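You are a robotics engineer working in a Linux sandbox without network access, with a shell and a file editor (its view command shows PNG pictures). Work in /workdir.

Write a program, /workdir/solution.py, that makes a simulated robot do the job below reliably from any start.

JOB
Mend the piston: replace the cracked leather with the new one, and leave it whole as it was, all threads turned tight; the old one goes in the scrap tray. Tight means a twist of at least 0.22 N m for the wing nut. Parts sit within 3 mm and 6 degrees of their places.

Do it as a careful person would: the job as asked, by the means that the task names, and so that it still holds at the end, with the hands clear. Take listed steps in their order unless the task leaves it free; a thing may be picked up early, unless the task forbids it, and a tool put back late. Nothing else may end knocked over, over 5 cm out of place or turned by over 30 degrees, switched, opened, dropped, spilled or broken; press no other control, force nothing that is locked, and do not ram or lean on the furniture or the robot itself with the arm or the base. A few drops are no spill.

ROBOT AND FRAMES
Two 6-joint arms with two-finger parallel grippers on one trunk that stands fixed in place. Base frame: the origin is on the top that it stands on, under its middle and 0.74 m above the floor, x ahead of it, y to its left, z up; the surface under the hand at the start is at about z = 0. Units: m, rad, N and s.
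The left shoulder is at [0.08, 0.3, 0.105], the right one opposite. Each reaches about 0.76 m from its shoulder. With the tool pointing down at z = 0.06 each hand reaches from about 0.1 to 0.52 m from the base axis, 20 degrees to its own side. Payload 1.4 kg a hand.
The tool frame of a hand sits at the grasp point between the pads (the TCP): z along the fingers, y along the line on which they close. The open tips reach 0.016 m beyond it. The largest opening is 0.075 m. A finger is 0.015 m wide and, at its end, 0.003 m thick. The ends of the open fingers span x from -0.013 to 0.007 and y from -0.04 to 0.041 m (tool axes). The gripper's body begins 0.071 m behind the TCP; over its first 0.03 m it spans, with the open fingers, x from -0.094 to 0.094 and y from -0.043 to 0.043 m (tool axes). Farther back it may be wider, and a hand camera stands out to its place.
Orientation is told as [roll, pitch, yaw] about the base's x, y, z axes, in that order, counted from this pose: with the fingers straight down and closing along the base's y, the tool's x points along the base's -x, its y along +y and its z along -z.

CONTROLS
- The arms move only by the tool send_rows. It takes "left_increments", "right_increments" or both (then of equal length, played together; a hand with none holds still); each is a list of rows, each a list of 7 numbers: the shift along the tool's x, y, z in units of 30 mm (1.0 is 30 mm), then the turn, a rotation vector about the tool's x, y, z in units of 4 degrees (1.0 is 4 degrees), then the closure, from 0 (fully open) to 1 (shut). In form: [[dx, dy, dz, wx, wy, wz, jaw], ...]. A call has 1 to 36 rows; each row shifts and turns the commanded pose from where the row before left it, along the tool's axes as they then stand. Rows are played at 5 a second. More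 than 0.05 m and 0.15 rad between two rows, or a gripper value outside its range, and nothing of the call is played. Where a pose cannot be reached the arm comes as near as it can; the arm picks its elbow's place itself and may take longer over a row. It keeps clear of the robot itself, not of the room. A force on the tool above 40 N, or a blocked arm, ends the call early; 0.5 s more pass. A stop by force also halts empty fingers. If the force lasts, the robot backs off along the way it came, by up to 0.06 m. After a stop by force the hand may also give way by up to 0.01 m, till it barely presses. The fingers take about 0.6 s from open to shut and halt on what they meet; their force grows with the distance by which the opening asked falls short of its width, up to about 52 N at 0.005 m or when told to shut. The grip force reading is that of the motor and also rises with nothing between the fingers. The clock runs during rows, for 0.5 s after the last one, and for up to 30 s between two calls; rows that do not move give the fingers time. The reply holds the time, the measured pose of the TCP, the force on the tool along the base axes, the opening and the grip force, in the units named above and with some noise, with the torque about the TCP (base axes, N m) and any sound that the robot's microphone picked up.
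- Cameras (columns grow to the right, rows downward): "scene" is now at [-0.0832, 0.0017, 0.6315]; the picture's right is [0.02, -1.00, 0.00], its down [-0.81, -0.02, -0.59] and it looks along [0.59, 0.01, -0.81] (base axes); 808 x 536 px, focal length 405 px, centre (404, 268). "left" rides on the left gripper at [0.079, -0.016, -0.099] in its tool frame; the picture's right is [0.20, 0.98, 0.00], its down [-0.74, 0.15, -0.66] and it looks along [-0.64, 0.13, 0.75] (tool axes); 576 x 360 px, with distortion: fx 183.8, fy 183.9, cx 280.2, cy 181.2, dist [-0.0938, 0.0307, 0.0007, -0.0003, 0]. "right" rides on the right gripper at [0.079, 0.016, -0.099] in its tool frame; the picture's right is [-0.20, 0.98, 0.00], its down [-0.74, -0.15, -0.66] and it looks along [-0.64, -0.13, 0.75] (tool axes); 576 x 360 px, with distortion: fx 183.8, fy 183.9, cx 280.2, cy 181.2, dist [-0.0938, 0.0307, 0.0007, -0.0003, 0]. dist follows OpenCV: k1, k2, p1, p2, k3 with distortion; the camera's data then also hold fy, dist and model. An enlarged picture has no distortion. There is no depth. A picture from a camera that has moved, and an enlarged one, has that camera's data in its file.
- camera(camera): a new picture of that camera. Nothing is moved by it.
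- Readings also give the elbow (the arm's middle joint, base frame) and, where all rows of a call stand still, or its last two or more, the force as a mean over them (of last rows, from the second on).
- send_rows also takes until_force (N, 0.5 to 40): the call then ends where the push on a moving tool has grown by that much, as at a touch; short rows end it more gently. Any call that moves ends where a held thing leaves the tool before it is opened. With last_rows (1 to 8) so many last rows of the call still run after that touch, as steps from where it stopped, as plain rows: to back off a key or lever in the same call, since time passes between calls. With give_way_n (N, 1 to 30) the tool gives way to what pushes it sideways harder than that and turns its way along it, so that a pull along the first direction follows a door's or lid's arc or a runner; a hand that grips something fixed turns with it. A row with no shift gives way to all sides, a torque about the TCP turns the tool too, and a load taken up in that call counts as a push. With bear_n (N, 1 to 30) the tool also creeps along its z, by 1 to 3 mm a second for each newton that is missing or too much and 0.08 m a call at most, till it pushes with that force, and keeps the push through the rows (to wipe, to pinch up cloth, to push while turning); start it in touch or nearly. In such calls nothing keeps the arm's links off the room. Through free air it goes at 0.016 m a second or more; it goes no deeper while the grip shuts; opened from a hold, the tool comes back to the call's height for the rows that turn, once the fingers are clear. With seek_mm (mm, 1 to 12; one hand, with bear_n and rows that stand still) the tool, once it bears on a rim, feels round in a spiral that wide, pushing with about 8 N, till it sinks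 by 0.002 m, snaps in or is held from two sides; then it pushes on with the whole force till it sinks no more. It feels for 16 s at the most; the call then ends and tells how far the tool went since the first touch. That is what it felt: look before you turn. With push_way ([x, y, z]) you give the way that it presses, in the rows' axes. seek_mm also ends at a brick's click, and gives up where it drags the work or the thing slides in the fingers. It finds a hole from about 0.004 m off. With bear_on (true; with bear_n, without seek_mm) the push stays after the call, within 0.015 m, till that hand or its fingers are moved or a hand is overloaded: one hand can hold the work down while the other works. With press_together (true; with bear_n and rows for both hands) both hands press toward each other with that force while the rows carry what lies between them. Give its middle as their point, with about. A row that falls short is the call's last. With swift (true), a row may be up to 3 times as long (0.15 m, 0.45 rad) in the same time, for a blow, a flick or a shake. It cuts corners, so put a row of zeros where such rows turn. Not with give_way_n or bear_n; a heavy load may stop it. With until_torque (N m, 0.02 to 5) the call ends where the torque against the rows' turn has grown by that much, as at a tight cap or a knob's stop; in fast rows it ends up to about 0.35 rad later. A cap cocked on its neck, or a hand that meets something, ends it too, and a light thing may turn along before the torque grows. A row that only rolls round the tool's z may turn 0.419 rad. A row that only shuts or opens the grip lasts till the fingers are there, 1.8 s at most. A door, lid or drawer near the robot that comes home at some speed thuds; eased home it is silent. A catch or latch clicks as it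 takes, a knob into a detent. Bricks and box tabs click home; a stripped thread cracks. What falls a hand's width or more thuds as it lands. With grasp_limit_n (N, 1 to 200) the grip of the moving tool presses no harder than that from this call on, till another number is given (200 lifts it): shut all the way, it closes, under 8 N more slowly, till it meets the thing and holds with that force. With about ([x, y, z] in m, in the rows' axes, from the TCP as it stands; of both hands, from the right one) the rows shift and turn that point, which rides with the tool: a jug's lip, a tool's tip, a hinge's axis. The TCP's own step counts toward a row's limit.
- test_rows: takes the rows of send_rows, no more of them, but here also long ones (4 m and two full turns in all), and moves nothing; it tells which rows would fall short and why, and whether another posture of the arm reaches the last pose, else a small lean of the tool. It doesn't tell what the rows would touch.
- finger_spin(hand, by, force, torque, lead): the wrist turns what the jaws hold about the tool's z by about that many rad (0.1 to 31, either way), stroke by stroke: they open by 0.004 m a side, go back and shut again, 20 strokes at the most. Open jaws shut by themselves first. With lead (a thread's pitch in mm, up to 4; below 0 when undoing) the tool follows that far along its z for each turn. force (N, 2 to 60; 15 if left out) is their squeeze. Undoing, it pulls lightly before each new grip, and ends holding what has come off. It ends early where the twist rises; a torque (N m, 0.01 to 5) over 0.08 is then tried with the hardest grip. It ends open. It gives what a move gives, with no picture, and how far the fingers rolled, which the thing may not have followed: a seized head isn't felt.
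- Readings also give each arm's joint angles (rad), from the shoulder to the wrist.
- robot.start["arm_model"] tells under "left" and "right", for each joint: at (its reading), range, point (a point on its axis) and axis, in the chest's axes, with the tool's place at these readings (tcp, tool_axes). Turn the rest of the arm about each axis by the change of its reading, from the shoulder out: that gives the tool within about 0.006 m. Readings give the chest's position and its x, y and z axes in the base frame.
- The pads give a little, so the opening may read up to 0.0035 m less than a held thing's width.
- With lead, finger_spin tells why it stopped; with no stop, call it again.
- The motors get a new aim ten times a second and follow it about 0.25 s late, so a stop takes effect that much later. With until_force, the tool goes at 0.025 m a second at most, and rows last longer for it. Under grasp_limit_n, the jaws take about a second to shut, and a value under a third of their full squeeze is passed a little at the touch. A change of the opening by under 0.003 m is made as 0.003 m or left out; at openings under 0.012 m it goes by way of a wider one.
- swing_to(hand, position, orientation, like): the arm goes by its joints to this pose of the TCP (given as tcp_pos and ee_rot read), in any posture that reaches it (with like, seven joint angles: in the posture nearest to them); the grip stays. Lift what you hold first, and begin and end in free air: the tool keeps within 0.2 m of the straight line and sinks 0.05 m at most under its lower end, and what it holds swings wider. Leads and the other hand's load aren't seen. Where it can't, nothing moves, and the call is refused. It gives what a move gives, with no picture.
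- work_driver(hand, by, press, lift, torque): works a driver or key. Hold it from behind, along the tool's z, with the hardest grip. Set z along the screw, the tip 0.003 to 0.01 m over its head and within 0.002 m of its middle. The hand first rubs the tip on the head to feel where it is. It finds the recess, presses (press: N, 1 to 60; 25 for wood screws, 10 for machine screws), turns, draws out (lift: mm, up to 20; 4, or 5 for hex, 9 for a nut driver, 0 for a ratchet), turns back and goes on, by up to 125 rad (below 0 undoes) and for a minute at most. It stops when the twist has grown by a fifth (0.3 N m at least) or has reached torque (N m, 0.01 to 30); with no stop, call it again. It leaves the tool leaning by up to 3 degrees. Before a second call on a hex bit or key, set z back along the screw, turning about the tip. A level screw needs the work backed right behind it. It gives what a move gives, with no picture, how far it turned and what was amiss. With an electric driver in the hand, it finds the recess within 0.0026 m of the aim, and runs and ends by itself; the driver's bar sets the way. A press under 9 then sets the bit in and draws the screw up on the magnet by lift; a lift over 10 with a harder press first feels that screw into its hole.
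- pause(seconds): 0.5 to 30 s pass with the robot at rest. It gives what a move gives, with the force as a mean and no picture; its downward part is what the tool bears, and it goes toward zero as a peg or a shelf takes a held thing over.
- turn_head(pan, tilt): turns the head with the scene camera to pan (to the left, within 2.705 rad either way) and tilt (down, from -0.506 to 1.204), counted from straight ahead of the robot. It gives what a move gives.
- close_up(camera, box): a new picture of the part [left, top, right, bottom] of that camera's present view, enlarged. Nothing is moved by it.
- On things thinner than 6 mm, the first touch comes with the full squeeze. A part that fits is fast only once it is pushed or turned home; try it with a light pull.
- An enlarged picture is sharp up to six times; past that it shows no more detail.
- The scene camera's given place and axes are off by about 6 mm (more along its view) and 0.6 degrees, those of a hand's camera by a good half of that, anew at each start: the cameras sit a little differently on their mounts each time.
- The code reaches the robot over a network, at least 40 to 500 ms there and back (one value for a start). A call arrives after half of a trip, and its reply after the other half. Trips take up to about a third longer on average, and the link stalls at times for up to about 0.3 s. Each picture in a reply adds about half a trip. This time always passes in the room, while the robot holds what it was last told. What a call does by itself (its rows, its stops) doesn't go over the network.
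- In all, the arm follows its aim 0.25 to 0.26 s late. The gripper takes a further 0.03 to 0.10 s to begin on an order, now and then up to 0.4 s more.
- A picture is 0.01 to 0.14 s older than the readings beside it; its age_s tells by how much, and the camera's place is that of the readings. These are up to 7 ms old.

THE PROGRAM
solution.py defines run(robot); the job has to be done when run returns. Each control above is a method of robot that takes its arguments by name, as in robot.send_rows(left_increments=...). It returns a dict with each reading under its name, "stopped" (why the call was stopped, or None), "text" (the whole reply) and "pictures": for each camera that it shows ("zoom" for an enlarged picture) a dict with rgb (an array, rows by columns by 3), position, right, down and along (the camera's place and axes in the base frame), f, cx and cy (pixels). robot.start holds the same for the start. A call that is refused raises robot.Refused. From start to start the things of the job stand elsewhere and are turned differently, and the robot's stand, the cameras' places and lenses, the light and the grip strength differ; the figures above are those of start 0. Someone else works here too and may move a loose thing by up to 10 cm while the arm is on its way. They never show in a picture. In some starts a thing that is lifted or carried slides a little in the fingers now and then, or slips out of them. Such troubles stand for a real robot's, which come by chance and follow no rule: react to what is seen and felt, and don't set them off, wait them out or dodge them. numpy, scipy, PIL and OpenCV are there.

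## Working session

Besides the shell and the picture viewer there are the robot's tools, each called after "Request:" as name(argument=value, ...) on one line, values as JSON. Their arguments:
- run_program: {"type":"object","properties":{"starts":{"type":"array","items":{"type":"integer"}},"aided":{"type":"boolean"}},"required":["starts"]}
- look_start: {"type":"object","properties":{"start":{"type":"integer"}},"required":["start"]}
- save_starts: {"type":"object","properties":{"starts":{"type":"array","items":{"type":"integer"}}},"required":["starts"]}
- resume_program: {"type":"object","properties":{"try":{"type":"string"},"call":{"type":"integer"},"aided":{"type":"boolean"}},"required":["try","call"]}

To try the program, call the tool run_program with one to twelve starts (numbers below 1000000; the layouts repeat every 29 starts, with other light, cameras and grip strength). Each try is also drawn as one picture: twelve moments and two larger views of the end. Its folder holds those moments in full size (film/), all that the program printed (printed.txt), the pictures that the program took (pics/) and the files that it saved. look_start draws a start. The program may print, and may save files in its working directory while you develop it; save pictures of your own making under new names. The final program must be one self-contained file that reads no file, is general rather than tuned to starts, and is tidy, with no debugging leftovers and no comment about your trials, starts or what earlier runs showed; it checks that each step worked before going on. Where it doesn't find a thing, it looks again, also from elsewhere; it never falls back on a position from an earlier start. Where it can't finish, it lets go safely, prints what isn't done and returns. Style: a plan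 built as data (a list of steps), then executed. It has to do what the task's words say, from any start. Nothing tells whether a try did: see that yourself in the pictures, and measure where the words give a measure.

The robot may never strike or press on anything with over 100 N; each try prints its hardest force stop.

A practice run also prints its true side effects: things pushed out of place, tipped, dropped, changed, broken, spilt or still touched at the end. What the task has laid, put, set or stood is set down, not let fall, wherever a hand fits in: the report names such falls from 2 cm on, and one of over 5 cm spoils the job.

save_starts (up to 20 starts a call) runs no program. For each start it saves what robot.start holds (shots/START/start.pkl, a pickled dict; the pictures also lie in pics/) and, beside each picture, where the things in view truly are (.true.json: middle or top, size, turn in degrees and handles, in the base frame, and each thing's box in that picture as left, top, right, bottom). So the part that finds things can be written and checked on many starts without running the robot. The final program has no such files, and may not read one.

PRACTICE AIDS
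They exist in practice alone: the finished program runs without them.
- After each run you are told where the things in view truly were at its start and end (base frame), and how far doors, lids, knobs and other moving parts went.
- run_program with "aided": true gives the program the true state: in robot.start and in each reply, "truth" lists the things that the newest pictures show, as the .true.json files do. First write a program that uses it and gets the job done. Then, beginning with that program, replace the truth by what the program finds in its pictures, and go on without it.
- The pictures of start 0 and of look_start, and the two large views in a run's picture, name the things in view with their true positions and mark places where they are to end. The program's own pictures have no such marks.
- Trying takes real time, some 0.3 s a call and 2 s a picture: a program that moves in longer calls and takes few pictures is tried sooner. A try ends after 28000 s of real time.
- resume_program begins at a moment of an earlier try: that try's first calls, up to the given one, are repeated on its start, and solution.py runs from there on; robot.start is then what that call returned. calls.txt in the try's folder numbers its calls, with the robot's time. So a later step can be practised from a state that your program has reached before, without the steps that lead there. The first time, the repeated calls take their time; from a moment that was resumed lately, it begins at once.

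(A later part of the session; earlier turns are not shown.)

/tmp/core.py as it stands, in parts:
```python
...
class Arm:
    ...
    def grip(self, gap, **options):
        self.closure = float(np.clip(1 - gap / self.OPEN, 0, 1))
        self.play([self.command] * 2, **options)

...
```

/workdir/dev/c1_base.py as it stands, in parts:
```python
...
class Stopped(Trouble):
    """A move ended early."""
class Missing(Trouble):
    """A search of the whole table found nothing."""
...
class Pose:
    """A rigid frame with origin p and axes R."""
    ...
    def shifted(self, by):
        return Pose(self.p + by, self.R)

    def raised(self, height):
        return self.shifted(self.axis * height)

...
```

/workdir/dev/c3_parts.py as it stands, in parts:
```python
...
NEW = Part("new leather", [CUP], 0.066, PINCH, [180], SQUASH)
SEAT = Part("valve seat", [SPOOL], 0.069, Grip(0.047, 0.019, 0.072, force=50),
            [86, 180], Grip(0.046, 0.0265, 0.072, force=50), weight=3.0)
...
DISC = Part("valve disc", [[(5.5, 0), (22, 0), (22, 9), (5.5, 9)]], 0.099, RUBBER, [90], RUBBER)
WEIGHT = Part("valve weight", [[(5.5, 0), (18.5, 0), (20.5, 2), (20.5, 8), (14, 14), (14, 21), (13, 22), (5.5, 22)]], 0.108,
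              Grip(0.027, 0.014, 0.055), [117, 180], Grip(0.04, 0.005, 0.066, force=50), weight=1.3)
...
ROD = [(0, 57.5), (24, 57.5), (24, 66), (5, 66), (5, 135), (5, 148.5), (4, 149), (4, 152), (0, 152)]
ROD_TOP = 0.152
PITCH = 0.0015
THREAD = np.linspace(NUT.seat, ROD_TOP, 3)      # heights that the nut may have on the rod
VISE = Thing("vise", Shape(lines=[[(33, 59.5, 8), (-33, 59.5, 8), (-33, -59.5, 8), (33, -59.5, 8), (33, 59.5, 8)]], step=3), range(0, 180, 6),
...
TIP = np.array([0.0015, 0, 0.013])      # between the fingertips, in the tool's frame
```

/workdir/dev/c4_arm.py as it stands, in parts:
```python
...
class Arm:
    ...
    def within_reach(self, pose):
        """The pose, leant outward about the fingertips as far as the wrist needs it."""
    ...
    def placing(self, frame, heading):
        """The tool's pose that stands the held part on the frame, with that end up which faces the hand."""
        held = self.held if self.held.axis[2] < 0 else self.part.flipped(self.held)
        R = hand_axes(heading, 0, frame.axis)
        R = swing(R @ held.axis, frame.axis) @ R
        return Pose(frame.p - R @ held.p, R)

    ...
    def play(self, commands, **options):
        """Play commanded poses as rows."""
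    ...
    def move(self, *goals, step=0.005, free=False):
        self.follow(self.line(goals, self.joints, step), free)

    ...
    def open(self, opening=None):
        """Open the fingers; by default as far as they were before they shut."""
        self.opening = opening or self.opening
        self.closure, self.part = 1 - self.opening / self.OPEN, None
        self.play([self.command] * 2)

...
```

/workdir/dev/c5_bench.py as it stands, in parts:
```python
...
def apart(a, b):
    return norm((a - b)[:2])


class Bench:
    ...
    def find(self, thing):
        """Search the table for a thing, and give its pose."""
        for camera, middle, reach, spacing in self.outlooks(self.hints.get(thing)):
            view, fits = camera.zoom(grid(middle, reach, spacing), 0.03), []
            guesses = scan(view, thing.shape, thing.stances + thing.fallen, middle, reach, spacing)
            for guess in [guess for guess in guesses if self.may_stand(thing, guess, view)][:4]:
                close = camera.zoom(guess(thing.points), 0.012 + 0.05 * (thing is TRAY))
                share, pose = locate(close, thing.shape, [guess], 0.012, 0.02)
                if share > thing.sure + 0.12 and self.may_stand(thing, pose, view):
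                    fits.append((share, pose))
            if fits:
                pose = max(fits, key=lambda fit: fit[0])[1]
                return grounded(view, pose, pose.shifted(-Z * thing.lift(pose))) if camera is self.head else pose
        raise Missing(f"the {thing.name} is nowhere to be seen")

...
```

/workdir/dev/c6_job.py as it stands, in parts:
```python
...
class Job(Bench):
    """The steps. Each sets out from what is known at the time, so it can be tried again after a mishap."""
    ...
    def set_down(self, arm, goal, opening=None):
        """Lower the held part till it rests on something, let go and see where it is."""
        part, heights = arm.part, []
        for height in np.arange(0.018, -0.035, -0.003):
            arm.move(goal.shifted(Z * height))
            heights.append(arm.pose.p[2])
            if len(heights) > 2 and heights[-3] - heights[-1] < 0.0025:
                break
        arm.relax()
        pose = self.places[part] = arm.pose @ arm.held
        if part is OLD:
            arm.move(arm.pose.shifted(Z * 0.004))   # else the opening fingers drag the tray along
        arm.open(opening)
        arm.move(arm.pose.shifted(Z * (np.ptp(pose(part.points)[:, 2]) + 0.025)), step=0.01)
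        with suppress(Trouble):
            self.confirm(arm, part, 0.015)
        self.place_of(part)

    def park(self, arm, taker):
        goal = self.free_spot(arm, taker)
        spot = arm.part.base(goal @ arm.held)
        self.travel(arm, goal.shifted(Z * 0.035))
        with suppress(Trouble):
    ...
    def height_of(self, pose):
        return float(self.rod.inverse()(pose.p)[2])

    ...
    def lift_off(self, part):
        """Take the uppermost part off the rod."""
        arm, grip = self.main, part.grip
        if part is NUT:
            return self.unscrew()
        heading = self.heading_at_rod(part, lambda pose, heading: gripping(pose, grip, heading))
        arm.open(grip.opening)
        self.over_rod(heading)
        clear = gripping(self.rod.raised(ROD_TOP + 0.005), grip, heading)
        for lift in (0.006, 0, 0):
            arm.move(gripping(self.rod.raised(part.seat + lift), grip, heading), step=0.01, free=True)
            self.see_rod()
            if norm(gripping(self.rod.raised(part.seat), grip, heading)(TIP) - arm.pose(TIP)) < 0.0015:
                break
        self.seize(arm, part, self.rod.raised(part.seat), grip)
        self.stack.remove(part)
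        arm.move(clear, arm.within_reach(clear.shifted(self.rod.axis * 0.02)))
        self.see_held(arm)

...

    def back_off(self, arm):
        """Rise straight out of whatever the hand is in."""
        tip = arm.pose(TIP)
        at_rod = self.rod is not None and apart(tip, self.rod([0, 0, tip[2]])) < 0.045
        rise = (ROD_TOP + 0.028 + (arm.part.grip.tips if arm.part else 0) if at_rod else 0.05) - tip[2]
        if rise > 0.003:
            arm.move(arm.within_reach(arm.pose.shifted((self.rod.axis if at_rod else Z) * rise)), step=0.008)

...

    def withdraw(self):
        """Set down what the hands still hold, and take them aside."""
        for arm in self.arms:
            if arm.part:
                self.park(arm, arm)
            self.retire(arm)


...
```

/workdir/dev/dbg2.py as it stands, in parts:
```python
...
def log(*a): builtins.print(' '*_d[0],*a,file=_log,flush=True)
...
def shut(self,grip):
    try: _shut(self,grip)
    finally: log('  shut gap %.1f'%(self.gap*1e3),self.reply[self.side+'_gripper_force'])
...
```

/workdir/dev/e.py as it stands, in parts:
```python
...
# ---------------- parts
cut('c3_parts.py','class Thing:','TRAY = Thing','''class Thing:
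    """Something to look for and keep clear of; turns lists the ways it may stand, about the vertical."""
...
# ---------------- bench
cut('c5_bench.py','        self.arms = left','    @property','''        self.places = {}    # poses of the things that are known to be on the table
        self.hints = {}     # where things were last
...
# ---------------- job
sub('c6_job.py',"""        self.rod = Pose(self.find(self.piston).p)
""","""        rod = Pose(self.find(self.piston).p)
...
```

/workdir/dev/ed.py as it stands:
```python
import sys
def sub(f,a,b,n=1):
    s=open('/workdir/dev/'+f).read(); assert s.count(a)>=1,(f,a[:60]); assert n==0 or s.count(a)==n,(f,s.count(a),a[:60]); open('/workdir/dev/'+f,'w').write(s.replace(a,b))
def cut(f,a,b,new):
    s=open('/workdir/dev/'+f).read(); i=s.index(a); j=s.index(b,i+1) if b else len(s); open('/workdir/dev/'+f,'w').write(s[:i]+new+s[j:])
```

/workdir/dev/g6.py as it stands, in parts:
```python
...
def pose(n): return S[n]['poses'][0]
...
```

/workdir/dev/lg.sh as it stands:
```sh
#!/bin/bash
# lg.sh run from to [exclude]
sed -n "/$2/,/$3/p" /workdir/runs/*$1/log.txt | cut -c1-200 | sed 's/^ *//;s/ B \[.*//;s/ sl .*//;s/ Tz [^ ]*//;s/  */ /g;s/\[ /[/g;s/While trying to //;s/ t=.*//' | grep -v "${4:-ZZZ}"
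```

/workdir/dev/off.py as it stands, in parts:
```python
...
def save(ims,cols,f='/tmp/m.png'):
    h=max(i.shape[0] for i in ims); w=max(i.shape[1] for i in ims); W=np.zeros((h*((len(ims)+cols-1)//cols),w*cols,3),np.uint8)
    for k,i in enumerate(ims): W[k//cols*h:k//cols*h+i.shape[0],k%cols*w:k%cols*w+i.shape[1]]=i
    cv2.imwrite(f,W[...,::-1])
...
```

Request:
run_program(starts=[203,227,211,208])

```text
start 203: the program ran to its end; ended at 1466 s after 715 calls; force stops 0; side effects: none; picture: runs/048_start203/film.png
truly, at the start (base frame, m): new leather middle [0.374, 0.094, 0.008], turned -98.0 degrees; brass valve seat middle [0.29, 0.15, 0.084], turned -90.0 degrees; red valve disc middle [0.29, 0.15, 0.104], turned -90.0 degrees; iron valve weight middle [0.29, 0.15, 0.119], turned -90.0 degrees; steel collar middle [0.29, 0.15, 0.136], turned -90.0 degrees; wing nut middle [0.29, 0.15, 0.154], turned -90.0 degrees; cracked leather middle [0.29, 0.15, 0.073], turned -90.0 degrees; scrap top [0.37, -0.1, 0.004], turned -90.0 degrees; piston leaflet middle [0.614, 0.278, 0.133], turned -91.0 degrees; scrap tray middle [0.37, -0.1, 0.012], turned -90.0 degrees; seedling pot middle [0.65, -0.44, 0.043], turned 0.0 degrees
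truly, at the end (base frame, m): new leather middle [0.291, 0.15, 0.074], turned -19.0 degrees; brass valve seat middle [0.29, 0.151, 0.085], turned 0.0 degrees; red valve disc middle [0.29, 0.15, 0.104], turned -90.0 degrees; iron valve weight middle [0.29, 0.15, 0.119], turned -89.0 degrees; steel collar middle [0.289, 0.15, 0.136], turned 1.0 degrees; wing nut middle [0.29, 0.15, 0.154], turned -99.0 degrees; cracked leather middle [0.37, -0.097, 0.012], turned 66.0 degrees; scrap top [0.37, -0.1, 0.004], turned -90.0 degrees; scrap tray middle [0.37, -0.1, 0.012], turned -90.0 degrees; piston leaflet middle [0.614, 0.278, 0.133], turned -91.0 degrees; seedling pot middle [0.65, -0.44, 0.043], turned 0.0 degrees
While trying to set the valve disc aside: the fingers did not close on the part.
While trying to set the valve disc aside: the fingers did not close on the part.
The piston is mended.

start 227: the program ran to its end; ended at 1204 s after 701 calls; force stops 0; side effects: none; picture: runs/048_start227/film.png
truly, at the start (base frame, m): new leather middle [0.385, 0.075, 0.008], turned -143.0 degrees; brass valve seat middle [0.29, 0.15, 0.084], turned -90.0 degrees; red valve disc middle [0.29, 0.15, 0.104], turned -90.0 degrees; iron valve weight middle [0.29, 0.15, 0.119], turned -90.0 degrees; steel collar middle [0.29, 0.15, 0.136], turned -90.0 degrees; wing nut middle [0.29, 0.15, 0.154], turned -90.0 degrees; cracked leather middle [0.29, 0.15, 0.073], turned -90.0 degrees; scrap top [0.37, -0.1, 0.004], turned -90.0 degrees; piston leaflet middle [0.586, 0.2, 0.133], turned -85.0 degrees; scrap tray middle [0.37, -0.1, 0.012], turned -90.0 degrees; seedling pot middle [0.65, -0.44, 0.043], turned 0.0 degrees
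truly, at the end (base frame, m): new leather middle [0.29, 0.151, 0.074], turned -113.0 degrees; brass valve seat middle [0.29, 0.151, 0.085], turned -15.0 degrees; red valve disc middle [0.29, 0.15, 0.104], turned -44.0 degrees; iron valve weight middle [0.29, 0.151, 0.119], turned -85.0 degrees; steel collar middle [0.29, 0.15, 0.136], turned 3.0 degrees; wing nut middle [0.29, 0.15, 0.154], turned -94.0 degrees; cracked leather middle [0.368, -0.137, 0.012], turned -71.0 degrees; scrap top [0.37, -0.1, 0.004], turned -90.0 degrees; scrap tray middle [0.37, -0.1, 0.012], turned -90.0 degrees; piston leaflet middle [0.586, 0.2, 0.133], turned -85.0 degrees; seedling pot middle [0.65, -0.44, 0.043], turned 0.0 degrees
While trying to fit the valve weight: the valve weight slipped from the fingers.
The piston is mended.

start 211: the program ran to its end; ended at 2917 s after 1322 calls; force stops 1, the hardest at 44 N; side effects: none; picture: runs/048_start211/film.png
truly, at the start (base frame, m): new leather middle [0.165, 0.041, 0.008], turned -149.0 degrees; brass valve seat middle [0.29, 0.15, 0.084], turned -90.0 degrees; red valve disc middle [0.29, 0.15, 0.104], turned -90.0 degrees; iron valve weight middle [0.29, 0.15, 0.119], turned -90.0 degrees; steel collar middle [0.29, 0.15, 0.136], turned -90.0 degrees; wing nut middle [0.29, 0.15, 0.154], turned -90.0 degrees; cracked leather middle [0.29, 0.15, 0.073], turned -90.0 degrees; scrap top [0.37, -0.1, 0.004], turned -90.0 degrees; scrap tray middle [0.37, -0.1, 0.012], turned -90.0 degrees; piston leaflet middle [0.615, 0.194, 0.133], turned -92.0 degrees; seedling pot middle [0.65, -0.44, 0.043], turned 0.0 degrees
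truly, at the end (base frame, m): new leather middle [0.165, 0.041, 0.008], turned -149.0 degrees; brass valve seat middle [0.29, 0.15, 0.085], turned -90.0 degrees; red valve disc middle [0.29, 0.15, 0.104], turned -90.0 degrees; iron valve weight middle [0.29, 0.149, 0.12], turned -89.0 degrees; steel collar middle [0.399, 0.261, 0.006], turned -50.0 degrees; wing nut middle [0.301, 0.298, 0.012], turned -178.0 degrees; cracked leather middle [0.29, 0.15, 0.074], turned -90.0 degrees; scrap top [0.37, -0.1, 0.004], turned -90.0 degrees; scrap tray middle [0.37, -0.1, 0.012], turned -90.0 degrees; piston leaflet middle [0.615, 0.194, 0.133], turned -92.0 degrees; seedling pot middle [0.65, -0.44, 0.043], turned 0.0 degrees
While trying to set the valve weight aside: stopped in row 5 (left hand): the held thing left the tool; the commanded pose is now the measured one.
While trying to set the valve weight aside: stopped in row 10 (left hand): the force on the tool passed its limit at 44 N (the readings are from after the stop); the commanded pose is now the measured one.
While trying to set the valve weight aside: the valve weight slipped from the fingers.
While trying to set the valve weight aside: the valve weight is nowhere to be seen.
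While trying to set the valve weight aside: the valve weight is nowhere to be seen.
While trying to set the valve weight aside: the valve weight is nowhere to be seen.
While trying to set the valve weight aside: the valve weight is nowhere to be seen.
While trying to set the valve weight aside: the valve weight is nowhere to be seen.
Not done: set the valve weight aside; set the valve disc aside; pull the cracked leather off the valve seat; set the valve seat aside; put the cracked leather in the scrap tray; fit the new leather; fit the valve seat; fit the valve disc; fit the valve weight; fit the collar; start the wing nut on its thread; turn the wing nut tight; take the hands clear.

start 208: the program ran to its end; ended at 1424 s after 754 calls; force stops 0; side effects: none; picture: runs/048_start208/film.png
truly, at the start (base frame, m): new leather middle [0.255, 0.073, 0.008], turned 143.0 degrees; brass valve seat middle [0.29, -0.05, 0.084], turned -90.0 degrees; red valve disc middle [0.29, -0.05, 0.104], turned -90.0 degrees; iron valve weight middle [0.29, -0.05, 0.119], turned -90.0 degrees; wing nut middle [0.29, -0.05, 0.154], turned -90.0 degrees; cracked leather middle [0.29, -0.05, 0.073], turned -90.0 degrees; scrap top [0.25, -0.314, 0.004], turned -135.0 degrees; scrap tray middle [0.25, -0.314, 0.012], turned -135.0 degrees; piston leaflet middle [0.559, -0.028, 0.133], turned -84.0 degrees; seedling pot middle [0.65, -0.64, 0.043], turned 0.0 degrees
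truly, at the end (base frame, m): new leather middle [0.29, -0.051, 0.074], turned -179.0 degrees; brass valve seat middle [0.29, -0.05, 0.085], turned -95.0 degrees; red valve disc middle [0.29, -0.05, 0.104], turned -51.0 degrees; iron valve weight middle [0.29, -0.05, 0.119], turned -171.0 degrees; steel collar middle [0.289, -0.05, 0.136], turned -141.0 degrees; wing nut middle [0.29, -0.05, 0.154], turned -36.0 degrees; cracked leather middle [0.247, -0.315, 0.012], turned 58.0 degrees; scrap top [0.25, -0.314, 0.004], turned -135.0 degrees; scrap tray middle [0.25, -0.314, 0.012], turned -135.0 degrees
While trying to set the valve weight aside: the valve weight slipped from the fingers.
The piston is mended.
```

```bash
cd /workdir/dev; ./lg.sh 048_start211 "> set_aside valve weight" "nowhere" | cut -c1-150 | head -90
```

```text
> set_aside valve weight
> lift_off valve weight
> go left P[285 144 200]
mv l 17 P[285 144 200] err [-0.3 1. -0.4] 0.5 F [1.9 -0.3 1.3] gap 54.7
see 042 rod5 0.83 at [292.5 141.5 160.5] d [3. -0.9 0.5] ax [-0.1 -0.1]
mv l 6 P[291 143 149] err [0.5 0.6 1.3] 0.3 F [-1.3 -0.6 0.5] gap 54.7
see 043 rod5 0.81 at [289.8 143.1 159.4] d [-2.8 1.6 -1. ] ax [0.1 -0.1]
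mv l 1 P[288 145 142] err [-1.3 -0.4 -1. ] 0.4 F [1.1 -1.2 1.8] gap 54.7
see 044 rod5 0.80 at [288.6 141.9 159.8] d [-1.2 -1.2 0.5] ax [-0.1 0. ]
mv l 1 P[287 144 142] err [0.8 -0. 1. ] 0.1 F [0.3 0.4 -1.3] gap 54.7
see 045 rod5 0.81 at [288.8 141.9 159.9] d [0.2 0. 0.1] ax [-0. -0.1]
shut gap 26.6 33.2
TEXT stopped in row 5 (left hand): the held thing left the tool; the commanded pose is now the measured one
!!! set the valve weight aside: stopped in row 5 (left hand): the held thing left the tool; the commanded pose is now the measured one.
> recover
mv l 5 P[291 142 206] err [2.9 -1.4 -37.9] 5.3 F [1.7 1.3 -26.1] gap 9.4
> set_aside valve weight
> park left left
> free_spot left left
< free_spot P[240 400 30]
> go left P[240 400 65]
TEXT stopped in row 10 (left hand): the force on the tool passed its limit at 44 N (the readings are from after the stop); the commanded pose is now t
!!! set the valve weight aside: stopped in row 10 (left hand): the force on the tool passed its limit at 44 N (the readings are from after the stop); 
> recover
mv l 6 P[288 155 205] err [4.1 -0.6 -42. ] 8.3 F [0.4 -11.2 -26.7] gap 11.2
> set_aside valve weight
> park left left
> free_spot left left
< free_spot P[240 400 30]
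> go left P[240 400 65]
TEXT stopped in row 9 (left hand): the held thing left the tool; the commanded pose is now the measured one
!!! set the valve weight aside: the valve weight slipped from the fingers.
> recover
> set_aside valve weight
> find valve weight
> go left P[225 329 140]
mv l 9 P[225 329 140] err [1.9 -0.3 0.8] 0.5 F [0.4 0.7 -1.2] gap 55.1
see 047 weight 0.28 at [356.6 288.1 -67.4] d [25.2 -8.5 -29.1] ax [-2.2 0. ]
see 048 weight 0.28 at [276. 204.3 6.9] d [4.6 3.6 7.9] ax [0.5 3.1]
see 049 weight 0.34 at [302.4 144.6 -10.7] d [-8.2 -5.5 19.6] ax [1.6 -0.8]
see 051 weight 0.40 at [344.8 -143.5 -1.2] d [3.7 -16.1 -8.5] ax [-3.3 -4.2]
> go left P[250 389 160]
mv l 10 P[250 389 160] err [2. -1.6 -2.6] 0.4 F [-1. -1.3 -0.8] gap 55.1
see 053 weight 0.39 at [346.5 -150.1 -4.1] d [6.2 -5.5 -7.1] ax [-3.6 -4.1]
see 054 weight 0.22 at [293.1 175.6 -62.9] d [-19.4 -94.6 -5.1] ax [1.7 4.1]
see 055 weight 0.38 at [71. 337.3 12. ] d [9.7 15.5 16.8] ax [-2.2 1.5]
see 057 weight 0.43 at [309.8 145.1 19.6] d [-4. -12.5 0. ] ax [0.7 1.4]
see 058 weight 0.40 at [316.4 153.9 11.9] d [-0.9 -10. -1.4] ax [0.4 0.9]
see 059 weight 0.42 at [317.9 156.5 2.7] d [5.8 -2.2 9.3] ax [0.2 6.2]
see 060 weight 0.43 at [280.1 140.1 34.7] d [8.3 12.5 -0.9] ax [-1.5 -0.7]
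see 062 weight 0.45 at [310.7 153.9 14.7] d [-7.6 2.4 -12.8] ax [-0.1 2.7]
see 064 weight 0.29 at [61.3 322.9 27.6] d [4.9 13. 10.9] ax [-1.1 -1.4]
see 065 weight 0.29 at [74.8 342.6 49.7] d [-4.6 -5.8 -2.7] ax [0. -1.5]
see 066 weight 0.33 at [77.4 326.9 8.3] d [8.3 18.5 0.2] ax [0.1 0.1]
see 067 weight 0.22 at [279.2 161.3 -40.3] d [-9.6 -43.1 -0.6] ax [-0.2 4.4]
see 070 weight 0.33 at [376.8 621.3 -2.1] d [5. -2.5 7.3] ax [0.2 -0.5]
see 072 weight 0.22 at [253.4 141.5 8.3] d [4. -15.6 -1. ] ax [0.1 2.2]
see 075 weight 0.27 at [68. 339.3 59.8] d [-0.3 9.9 1.9] ax [-0.4 -0.1]
see 076 weight 0.27 at [101.7 377.2 -22.3] d [-8.2 -13.3 1.3] ax [-0.9 1.8]
see 083 weight 0.51 at [63.4 -338.1 51.5] d [-5.8 31.1 -0. ] ax [1.5 0.5]
see 084 weight 0.40 at [74.4 -338.8 62.6] d [-10.5 18.7 -0.1] ax [1.2 -0.3]
see 085 weight 0.36 at [127.9 -360.5 -19.2] d [-15.5 -33.5 2.9] ax [0.7 -1.9]
see 088 weight 0.36 at [371.7 -651.4 43.9] d [16.5 8. -12.5] ax [2.6 3.4]
see 090 weight 0.50 at [61.9 -331. 61. ] d [-8.3 31.2 -0.2] ax [0.6 0.6]
see 091 weight 0.48 at [74.9 -348.5 52. ] d [7.4 12.9 -0.2] ax [2.2 3.5]
see 093 weight 0.46 at [514.4 -559.8 38.9] d [28. 20.9 -7.2] ax [0.8 1.1]
see 094 weight 0.49 at [537.4 -578.6 22.2] d [8.8 -2.2 -5.4] ax [-0.8 3.2]
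see 095 weight 0.41 at [511.9 -559.1 40.5] d [7.1 4. -4.1] ax [1.3 -0.9]
see 096 weight 0.45 at [535. -584.8 11.5] d [13.1 -7. 10.7] ax [-1.6 -4.7]
> go left P[242 345 140]
mv l 9 P[242 345 140] err [0.7 1.2 -1.4] 0.4 F [0.5 0.5 1. ] gap 55.1
see 098 weight 0.45 at [259.4 236.5 61.2] d [9. 15.2 1.1] ax [-0.1 -2. ]
see 099 weight 0.27 at [340.5 291.7 -56.7] d [10.1 -4.7 -14.3] ax [0.3 -4.5]
> go left P[231 112 140]
mv l 16 P[231 112 140] err [-1.4 -0.8 2.1] 0.7 F [2.2 -0.7 1. ] gap 55.1
see 101 weight 0.35 at [336.9 147.4 17.5] d [5.2 -1.3 4.3] ax [0.7 2.8]
see 102 weight 0.33 at [344.7 150.4 -1.4] d [1.3 -5.8 23.7] ax [1.3 -0.2]
see 103 weight 0.32 at [344.9 151.4 -2.6] d [6.1 -6.5 20.7] ax [2.3 -5.8]
> go left P[430 300 140]
mv l 22 P[430 300 140] err [-0.5 0.7 2.1] 0.6 F [-2.1 0.4 0.1] gap 55.1
> go left P[249 445 140]
mv l 14 P[249 445 140] err [0.3 -0.4 0.3] 0.8 F [1.9 0.8 0.2] gap 55.1
see 106 weight 0.20 at [323.8 575.5 27.8] d [-8.6 -6.2 -1.5] ax [2.2 -2.3]
> go left P[141 188 140]
mv l 19 P[141 188 140] err [-0.2 0.3 0.6] 0.5 F [1.5 -0.1 1.5] gap 55.1
see 108 weight 0.43 at [-4.9 27.6 20.3] d [11.5 -9. 0.2] ax [0.7 0.1]
> go left P[437 136 140]
mv l 22 P[437 136 140] err [1.3 2.6 -0.6] 0.4 F [-0.5 0.1 0. ] gap 55.1
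see 110 weight 0.25 at [444.2 -134.7 -20.1] d [37. -27.3 5.1] ax [-1.3 2.6]
> go left P[54 438 140]
```

View /workdir/runs/048_start211/film.png

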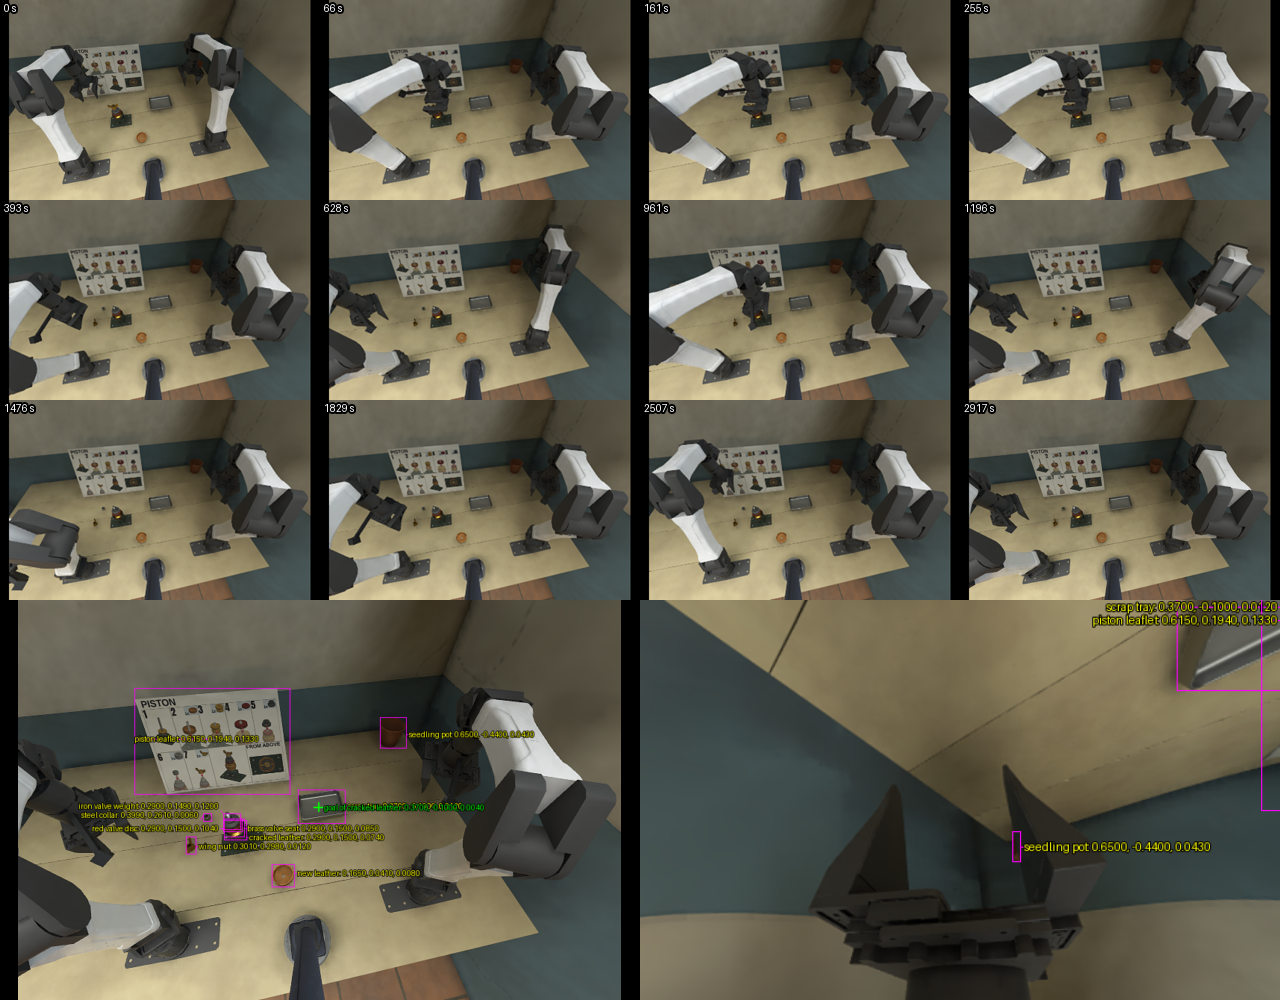

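```bash
cd /workdir/dev; ./lg.sh 048_start203 "> set_aside valve disc" "> strip" | cut -c1-130 | grep -v "^> go" | head -48; grep -h "shut gap" ../runs/04[678]*/log.txt | awk '$3>36 && $3<46.2 && $4<20 {print $3}' | sort -n | tr '\n' ' '
```

```text
> set_aside valve disc
> lift_off valve disc
mv l 15 P[291 156 193] err [-2.8 0.2 1.7] 0.3 F [1.1 -1.7 0.7] gap 67.9
see 051 rod4 0.79 at [288.5 155.5 151.9] d [-3.1 0.7 -0.5] ax [0.2 0. ]
mv l 8 P[284 157 122] err [1.3 0.7 -2.5] 0.4 F [1.3 -1.2 0. ] gap 67.9
see 052 rod4 0.82 at [293.2 154.4 151.9] d [4.7 -1.1 0.3] ax [0. -0.1]
mv l 1 P[288 156 116] err [-0.8 0.2 -0.6] 0.2 F [-0.5 0. 0.3] gap 67.9
see 053 rod4 0.82 at [293.4 154.2 152.1] d [0.2 -0.2 0.3] ax [-0.1 -0. ]
shut gap 46.9 10.5
!!! set the valve disc aside: the fingers did not close on the part.
> recover
mv l 11 P[293 157 193] err [1.7 1. 1.2] 0.5 F [-2. 0.1 -1.6] gap 67.9
> set_aside valve disc
> lift_off valve disc
mv l 3 P[293 156 193] err [1.4 1. -0.4] 0.1 F [1.1 0. 0.4] gap 67.9
see 054 rod4 0.74 at [287.7 154.5 152.4] d [-5.7 0.3 -0.1] ax [0.1 0.7]
mv l 8 P[283 156 123] err [-0.9 -0.7 2.1] 0.2 F [1.9 -1.6 1.2] gap 67.9
see 055 rod4 0.73 at [291.8 153.8 151.9] d [4.1 -0.7 -0.3] ax [0.1 -0. ]
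mv l 1 P[287 155 116] err [1.2 -1.2 -0. ] 0.4 F [0.9 -1.4 2.3] gap 67.9
see 056 rod4 0.71 at [292.9 154.3 151.9] d [1.1 0.5 0. ] ax [-0. -0.2]
mv l 1 P[288 156 116] err [0.8 0.7 -0.8] 0.1 F [0.8 -0.8 0.8] gap 67.9
see 057 rod4 0.74 at [293.1 154.5 152. ] d [0.2 0.2 0.2] ax [0. -0.1]
shut gap 46.9 10.2
!!! set the valve disc aside: the fingers did not close on the part.
> recover
mv l 10 P[293 158 193] err [-0.6 0.7 2.5] 0.4 F [-1.5 0.8 -2.4] gap 67.9
> set_aside valve disc
> lift_off valve disc
mv l 3 P[293 156 193] err [-2.2 1.9 -0.5] 0.3 F [0.1 -1.2 1. ] gap 67.9
see 058 rod4 0.72 at [288.2 155. 152.1] d [-4.9 0.5 -0.3] ax [0. 0.4]
mv l 8 P[284 156 123] err [-2.4 -1. 0.4] 0.6 F [0.7 -0.2 1. ] gap 67.9
see 059 rod4 0.74 at [291.7 153. 151.8] d [3.4 -2. -0.1] ax [0.1 -0.2]
mv l 1 P[287 154 116] err [0.8 -0.4 0.9] 0.3 F [-0.9 -0.1 -0.7] gap 67.9
see 060 rod4 0.74 at [292.5 153.9 152.2] d [0.8 0.9 0.5] ax [-0.1 -0. ]
shut gap 42.3 6.5
mv l 16 P[288 157 194] err [2. 0.8 -1. ] 0.4 F [-1.8 1. -1.6] gap 42.3
see 061 disc 0.75 at [290.8 153.8 175.9] d [1.9 -0.7 -1. ] ax [0.6 -0.1]
> park left left
> free_spot left left
< free_spot P[359 283 15]
mv l 16 P[359 283 50] err [0.4 -0.2 1. ] 0.5 F [-0.3 0. 0.9] gap 42.3
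see 062 disc 0.75 at [362.2 281.4 34.1] d [1.7 1.7 -1.9] ax [-0. -0.4]
> set_down left P[360 281 15]
mv l 4 P[360 281 33] err [-1.2 -0.2 -1.1] 0.3 F [1.4 -0.6 0.6] gap 42.3
mv l 1 P[360 281 30] err [-0.3 -0.5 -1. ] 0.3 F [-1.7 0.6 -0.7] gap 42.3
mv l 1 P[360 281 27] err [0.9 0.4 -1.1] 0.3 F [1. -0.1 0.7] gap 42.3
mv l 1 P[360 281 24] err [-0.5 -0.3 -0.9] 0.2 F [0.4 0.5 1.6] gap 42.3
mv l 1 P[360 281 21] err [-0.9 0.7 -0.8] 0.3 F [-0.4 -0.8 0.9] gap 42.3
41.6 41.7 41.8 41.8 41.8 41.8 41.8 41.8 41.8 41.8 41.8 41.9 41.9 41.9 41.9 42.0 42.0 42.0 42.0 42.0 42.0 42.1 42.1 42.1 42.1 42.1 42.2 42.2 42.2 42.2 42.2 42.2 42.2 42.2 42.2 42.3 42.3 42.3 42.3 42.5 42.5 42.5 42.5 42.6 42.6 42.7 
```

```bash
cd /workdir/dev; cat resume.py; grep -n "event\|EV" fake.py | cut -c1-170 | head -20; grep -n "held thing left" ../runs/048_start211/calls.txt | head -3; sed -n 1,3p ../runs/048_start211/calls.txt | cut -c1-160
```

```text
def resumed(robot):
    st=dict(robot.pause(seconds=.5)); st['arm_model']={'left': {'at': [0.00855, 0.43197, 0.00017, 1.31388, 1.41424, 1.56434, 0.0096], 'range': [[-2.58309, 3.01942], [-1.53589, 2.05949], [0.0, 0.0], [0.03491, 3.05433], [-1.53589, 1.53589], [0.03491, 3.10669], [-2.05949, 2.05949]], 'point': [[0.06, 0.3, -0.0409], [0.08, 0.2998, 0.0], [0.08, 0.2998, 0.0], [0.1905, 0.2989, 0.2398], [0.4422, 0.2967, 0.2562], [0.4803, 0.2964, 0.1815], [0.4402, 0.2965, 0.1469]], 'axis': [[0.0, 0.0, -1.0], [0.0085, 1.0, 0.0], [0.0, 0.0, 0.0], [0.0085, 1.0, 0.0], [0.0085, 1.0, 0.0], [0.9998, -0.0085, -0.0185], [0.0186, 0.0063, 0.9998]], 'slides': [False, False, False, False, False, False, False], 'tcp': [0.3938, 0.2957, 0.0167], 'tool_axes': [[-0.9998, -0.001, 0.0186], [-0.0011, 1.0, -0.0062], [-0.0186, -0.0063, -0.9998]]}, 'right': {'at': [0.00768, 0.44436, 0.0, 1.28491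, 1.42855, 1.56382, 0.01414], 'range': [[-2.58309, 3.01942], [-1.53589, 2.05949], [0.0, 0.0], [0.03491, 3.05433], [-1.53589, 1.53589], [0.03491, 3.10669], [-2.05949, 2.05949]], 'point': [[0.06, -0.3, -0.0409], [0.08, -0.2998, 0.0], [0.08, -0.2998, 0.0], [0.1935, -0.2989, 0.2384], [0.4449, -0.297, 0.259], [0.4832, -0.2967, 0.1844], [0.4431, -0.2968, 0.1497]], 'axis': [[0.0, 0.0, 1.0], [-0.0077, 1.0, 0.0], [0.0, 0.0, 0.0], [-0.0077, 1.0, 0.0], [-0.0077, 1.0, 0.0], [-0.9998, -0.0077, 0.0162], [-0.0163, 0.0069, -0.9998]], 'slides': [False, False, False, False, False, False, False], 'tcp': [0.397, -0.2956, 0.0195], 'tool_axes': [[-0.9998, 0.0064, 0.0163], [0.0065, 1.0, 0.0068], [-0.0163, 0.0069, -0.9998]]}}
    st['pictures']={c:robot.camera(camera=c)['pictures'][c] for c in ('left','right','scene')}
    robot.start=st
def sync(a,pose):
    r=a.robot.swing_to(hand=a.side,position=[float(v) for v in pose.p],orientation=[float(v) for v in Rotation.from_matrix(pose.R@TOOL_DOWN).as_euler('xyz')])
    a.read(r); a.command=pose; show(a,'sync',pose)
8:    def __init__(s,n,seed=0,events=''):
14:        s.k={d:Arm(s,d,{}) for d in ('left','right')}; s.hold={'left':None,'right':None}; s.t=0; s.calls=0; s.pics=0; s.rng=np.random.default_rng(seed); s.events=event
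28:        if p is SEAT and s.joined and 'r' in s.events and s.onrod(OLD): s.joined=False
41:                if 'f' in s.events: up=s.rng.choice([1,-1])
47:                if low>.02 and 'l' in s.events and s.rng.random()<.6: s.w[p]=side[s.rng.integers(len(side))].shifted(q*[1,1,0])
66:                if 'm' in s.events and s.w[p].p[2]<.01 and not (h and h[0] is p) and .1<norm(tool.p-s.w[p].p)<.15 and s.rng.random()<.015 and not(p is TRAY and apart(s
69:            if h and 's' in s.events and not(h[0] is NUT and s.engaged) and s.rng.random()<.003 and not (h[0] is OLD and s.joined):
1 7.8 s close_up
2 11.5 s close_up
3 12.7 s close_up
```

```bash
cd /workdir/dev; python3 - <<'E'
from ed import *
sub('c6_job.py','''                break
        self.seize(arm, part, self.rod.raised(part.seat), grip)
''','''                break
        with suppress(Trouble):
            arm.shut(grip)
        if arm.gap > grip.width + grip.give:    # the fingertips have caught the part below
            arm.open()
            arm.move(arm.pose.shifted(self.rod.axis * 0.002))
        self.seize(arm, part, self.rod.raised(part.seat), grip)
''')
cut('c6_job.py','''    def back_off(self, arm):''','''    def withdraw(self):''','''    def at_rod(self, arm):
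        tip = arm.pose(TIP)
        return self.rod is not None and apart(tip, self.rod([0, 0, tip[2]])) < 0.045

    def pinches_rod(self, arm):
        """Whether the fingers have lost their part and closed on the bare rod instead."""
        return self.at_rod(arm) and arm.gap < ROD_GAP < arm.part.grip.width and NEW.seat < self.height_of(Pose(arm.pose(TIP))) < ROD_TOP + 0.005

    def back_off(self, arm):
        """Rise straight out of whatever the hand is in."""
        at_rod = self.at_rod(arm)
        rise = (ROD_TOP + 0.028 + (arm.part.grip.tips if arm.part else 0) if at_rod else 0.05) - arm.pose(TIP)[2]
        if rise > 0.003:
            arm.move(arm.within_reach(arm.pose.shifted((self.rod.axis if at_rod else Z) * rise)), step=0.008)

    def recover(self):
        """After a mishap, note what has left the hands and bring them into free air."""
        for arm in self.arms:
            if arm.part:
                with suppress(Stopped):
                    arm.play([arm.command] * 3)
            if arm.part and self.pinches_rod(arm):
                self.hints[arm.part], arm.part = self.rod.p, None
            if not arm.part and arm.gap < arm.opening - 0.004:
                arm.open()
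            self.back_off(arm)

''')
sub('c3_parts.py','''ROD_TOP = 0.152
''','''ROD_TOP = 0.152
ROD_GAP = 0.014     # the widest opening of fingers that hold the bare rod
''')
sub('c5_bench.py','''        raise Missing(f"the''','''        if self.rod:
            self.hints[thing] = self.rod.p      # the next try will look on the rod
        raise Missing(f"the''')
E
cat > inj.py <<'E'


# ======== development only: fingers that lose their part on the rod
_done=set()
def _lose(job,arm,key,up):
    _done.add(key); part=arm.part; force=part.grip.force
    arm.open(); arm.part=part
    if up:
        arm.part=None
        arm.move(arm.pose.shifted(job.rod.axis*(ROD_TOP-0.008-job.height_of(Pose(arm.pose(TIP))))))
    arm.part=None; arm.closure=1.0; arm.play([arm.command]*2,grasp_limit_n=force); arm.part=part
    log('   injected gap %.1f'%(arm.gap*1e3))
    raise Stopped('injected loss')
_seize=Job.seize
def seize(self,arm,part,pose,grip):
    _seize(self,arm,part,pose,grip)
    if part in self.stack and (part,'off') not in _done:
        self.stack.remove(part); _lose(self,arm,(part,'off'),True)
Job.seize=seize
_enter=Job.enter
def enter(self,heading):
    h=_enter(self,heading); arm=self.main; part=arm.part
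    if part in (SEAT,DISC,WEIGHT) and (part,'on') not in _done:
        arm.move(arm.placing(self.rod.raised(ROD_TOP-0.010-part.grip.tips-0.004),heading)); _lose(self,arm,(part,'on'),False)
    return h
Job.enter=enter
E
./b.sh dbg2.py; timeout 550 python3 fake.py "range(0,2)" 2>&1 | tail -3; ./b.sh dbg2.py inj.py
```

```text
0 OK t 1030 calls 515 pics 156 cpu 13 (0.023, 'piston') ([280, -40, 180], 0, 0) 0 1
1 OK t 1035 calls 521 pics 156 cpu 13 (0.016, 'leaflet') ([280, -40, 180], 0, 0) 0 1
```

Request:
run_program(starts=[214,211])

```text
start 214: the program ran to its end; ended at 1587 s after 743 calls; force stops 0; side effects: none; picture: runs/049_start214/film.png
truly, at the start (base frame, m): new leather middle [0.318, 0.02, 0.008], turned 89.0 degrees; brass valve seat middle [0.29, 0.15, 0.084], turned -90.0 degrees; red valve disc middle [0.29, 0.15, 0.104], turned -90.0 degrees; iron valve weight middle [0.29, 0.15, 0.119], turned -90.0 degrees; steel collar middle [0.29, 0.15, 0.136], turned -90.0 degrees; wing nut middle [0.29, 0.15, 0.154], turned -90.0 degrees; cracked leather middle [0.29, 0.15, 0.073], turned -90.0 degrees; scrap top [0.37, -0.1, 0.004], turned -90.0 degrees; piston leaflet middle [0.593, 0.223, 0.133], turned -85.0 degrees; scrap tray middle [0.37, -0.1, 0.012], turned -90.0 degrees; seedling pot middle [0.65, -0.44, 0.043], turned 0.0 degrees
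truly, at the end (base frame, m): 
While trying to set the collar aside: injected loss.
While trying to set the valve weight aside: injected loss.
While trying to set the valve disc aside: injected loss.
While trying to pull the cracked leather off the valve seat: injected loss.
While trying to fit the valve seat: injected loss.
While trying to fit the valve disc: injected loss.
While trying to fit the valve weight: injected loss.
The piston is mended.

start 211: the program ran to its end; ended at 699 s after 330 calls; force stops 0; side effects: none; picture: runs/049_start211/film.png
truly, at the start (base frame, m): new leather middle [0.165, 0.041, 0.008], turned -149.0 degrees; brass valve seat middle [0.29, 0.15, 0.084], turned -90.0 degrees; red valve disc middle [0.29, 0.15, 0.104], turned -90.0 degrees; iron valve weight middle [0.29, 0.15, 0.119], turned -90.0 degrees; steel collar middle [0.29, 0.15, 0.136], turned -90.0 degrees; wing nut middle [0.29, 0.15, 0.154], turned -90.0 degrees; cracked leather middle [0.29, 0.15, 0.073], turned -90.0 degrees; scrap top [0.37, -0.1, 0.004], turned -90.0 degrees; scrap tray middle [0.37, -0.1, 0.012], turned -90.0 degrees; piston leaflet middle [0.615, 0.194, 0.133], turned -92.0 degrees; seedling pot middle [0.65, -0.44, 0.043], turned 0.0 degrees
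truly, at the end (base frame, m): new leather middle [0.165, 0.041, 0.008], turned -149.0 degrees; brass valve seat middle [0.225, -0.046, 0.015], turned -123.0 degrees; red valve disc middle [0.362, 0.374, 0.005], turned -26.0 degrees; iron valve weight middle [0.241, 0.39, 0.011], turned 18.0 degrees; steel collar middle [0.4, 0.262, 0.006], turned -54.0 degrees; wing nut middle [0.301, 0.297, 0.012], turned -179.0 degrees; cracked leather middle [0.125, -0.27, 0.008], turned 169.0 degrees; scrap top [0.37, -0.1, 0.004], turned -90.0 degrees; scrap tray middle [0.37, -0.1, 0.012], turned -90.0 degrees; piston leaflet middle [0.615, 0.194, 0.133], turned -92.0 degrees; seedling pot middle [0.65, -0.44, 0.043], turned 0.0 degrees
While trying to set the collar aside: injected loss.
While trying to set the valve weight aside: injected loss.
While trying to set the valve disc aside: injected loss.
While trying to pull the cracked leather off the valve seat: injected loss.
While trying to set the valve seat aside: stopped in row 25 (right hand): the held thing left the tool; the commanded pose is now the measured one.
While trying to put the cracked leather in the scrap tray: the arm fell short.
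While trying to put the cracked leather in the scrap tray: the arm fell short.
While trying to put the cracked leather in the scrap tray: the cracked leather is out of reach.
While trying to put the cracked leather in the scrap tray: the cracked leather is out of reach.
While trying to put the cracked leather in the scrap tray: the cracked leather is out of reach.
While trying to put the cracked leather in the scrap tray: the cracked leather is out of reach.
While trying to put the cracked leather in the scrap tray: the cracked leather is out of reach.
While trying to put the cracked leather in the scrap tray: the cracked leather is out of reach.
Not done: put the cracked leather in the scrap tray; fit the new leather; fit the valve seat; fit the valve disc; fit the valve weight; fit the collar; start the wing nut on its thread; turn the wing nut tight; take the hands clear.
```

```bash
cd /workdir/dev; grep "injected gap" ../runs/049*/log.txt | awk '{print $NF}' | tr '\n' ' '; echo; ./lg.sh 049_start211 "> set_aside valve seat" "Not done" | cut -c1-130 | grep -v "^mv.*gap 4[67]" | head -60
```

```text
9.4 9.4 9.4 9.4 19.7 9.3 9.3 9.3 9.3 9.6 9.3 
> set_aside valve seat
> park left left
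> free_spot left left
< free_spot P[219 -54 30]
> go right P[250 -389 160]
TEXT heard: thud stopped in row 25 (right hand): the held thing left the tool; the commanded pose is now the measured one
!!! set the valve seat aside: stopped in row 25 (right hand): the held thing left the tool; the commanded pose is now the measured
> recover
> set_aside valve seat
> park left left
> free_spot left left
< free_spot P[219 -54 30]
> go right P[250 -389 160]
mv r 3 P[250 -389 160] err [0.1 -0.8 0.7] 0.4 F [0.8 -0.9 1.9] gap 74.9
> go left P[219 -54 65]
see 087 seat 0.86 at [218.5 -61. 33.6] d [-1.1 -0.8 -1.9] ax [0.1 0.1]
> set_down left P[221 -55 32]
mv l 6 P[219 -55 98] err [-0.6 1.8 -3.4] 0.8 F [0.1 -0.1 -1.1] gap 71.6
see 088 seat 0.97 at [221.6 -63.3 9.2] d [4.1 2. -1.6] ax [-3. -1.4]
> scrap
> find cracked leather
> go left P[250 389 160]
mv l 27 P[250 389 160] err [-3.3 -2.3 -2. ] 0.8 F [1.7 -0.3 1.1] gap 71.6
> go right P[199 -316 140]
mv r 13 P[199 -316 140] err [0.8 0.9 -1.8] 0.5 F [-0.7 0.2 1.4] gap 74.9
see 090 old 0.35 at [131.9 -269.5 13.2] d [1.3 -2.2 -4.7] ax [-4.3 1.7]
see 091 old 0.75 at [125.3 -267.1 4.2] d [-4.2 4.8 14.2] ax [-0.1 -1.9]
< find P[125 -267 4]
> pick_up right cracked leather .
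> rescue cracked leather right
> pick_up right cracked leather . 0.008
> pick_up left cracked leather . 0.008
> pick_up right cracked leather . 0.008
> pick_up left cracked leather . 0.008
> pick_up right cracked leather . 0.008
> pick_up left cracked leather . 0.008
> go right P[250 -389 160]
mv r 10 P[250 -389 160] err [-0.6 -1.1 -0.3] 0.5 F [-1.4 0.7 -1.2] gap 74.9
> go left P[152 -272 71]
TEXT left hand out of reach, approached as far as the arm can: row 35 (row 35: the arm would meet the other arm; short by 0.007 m 
!!! put the cracked leather in the scrap tray: the arm fell short.
> recover
> scrap
> pick_up right cracked leather .
> rescue cracked leather right
> pick_up right cracked leather . 0.008
> pick_up left cracked leather . 0.008
> pick_up right cracked leather . 0.008
> pick_up left cracked leather . 0.008
> pick_up right cracked leather . 0.008
> pick_up left cracked leather . 0.008
> pick_up right cracked leather . 0.008
> pick_up left cracked leather . 0.008
> pick_up right cracked leather . 0.008
> pick_up left cracked leather . 0.008
> pick_up right cracked leather . -0.002
> pick_up left cracked leather . -0.002
> pick_up right cracked leather . -0.002
> pick_up left cracked leather . -0.002
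> pick_up right cracked leather . -0.002
```

```bash
cd /workdir/runs; python3 -c "
from PIL import Image
a=Image.open('049_start211/film.png').crop((0,600,640,1000)); b=Image.open('049_start214/film.png').crop((0,600,640,1000))
m=Image.new('RGB',(1280,400)); m.paste(a,(0,0)); m.paste(b,(640,0)); m.save('/tmp/m.png')"
```

```text
(no output)
```

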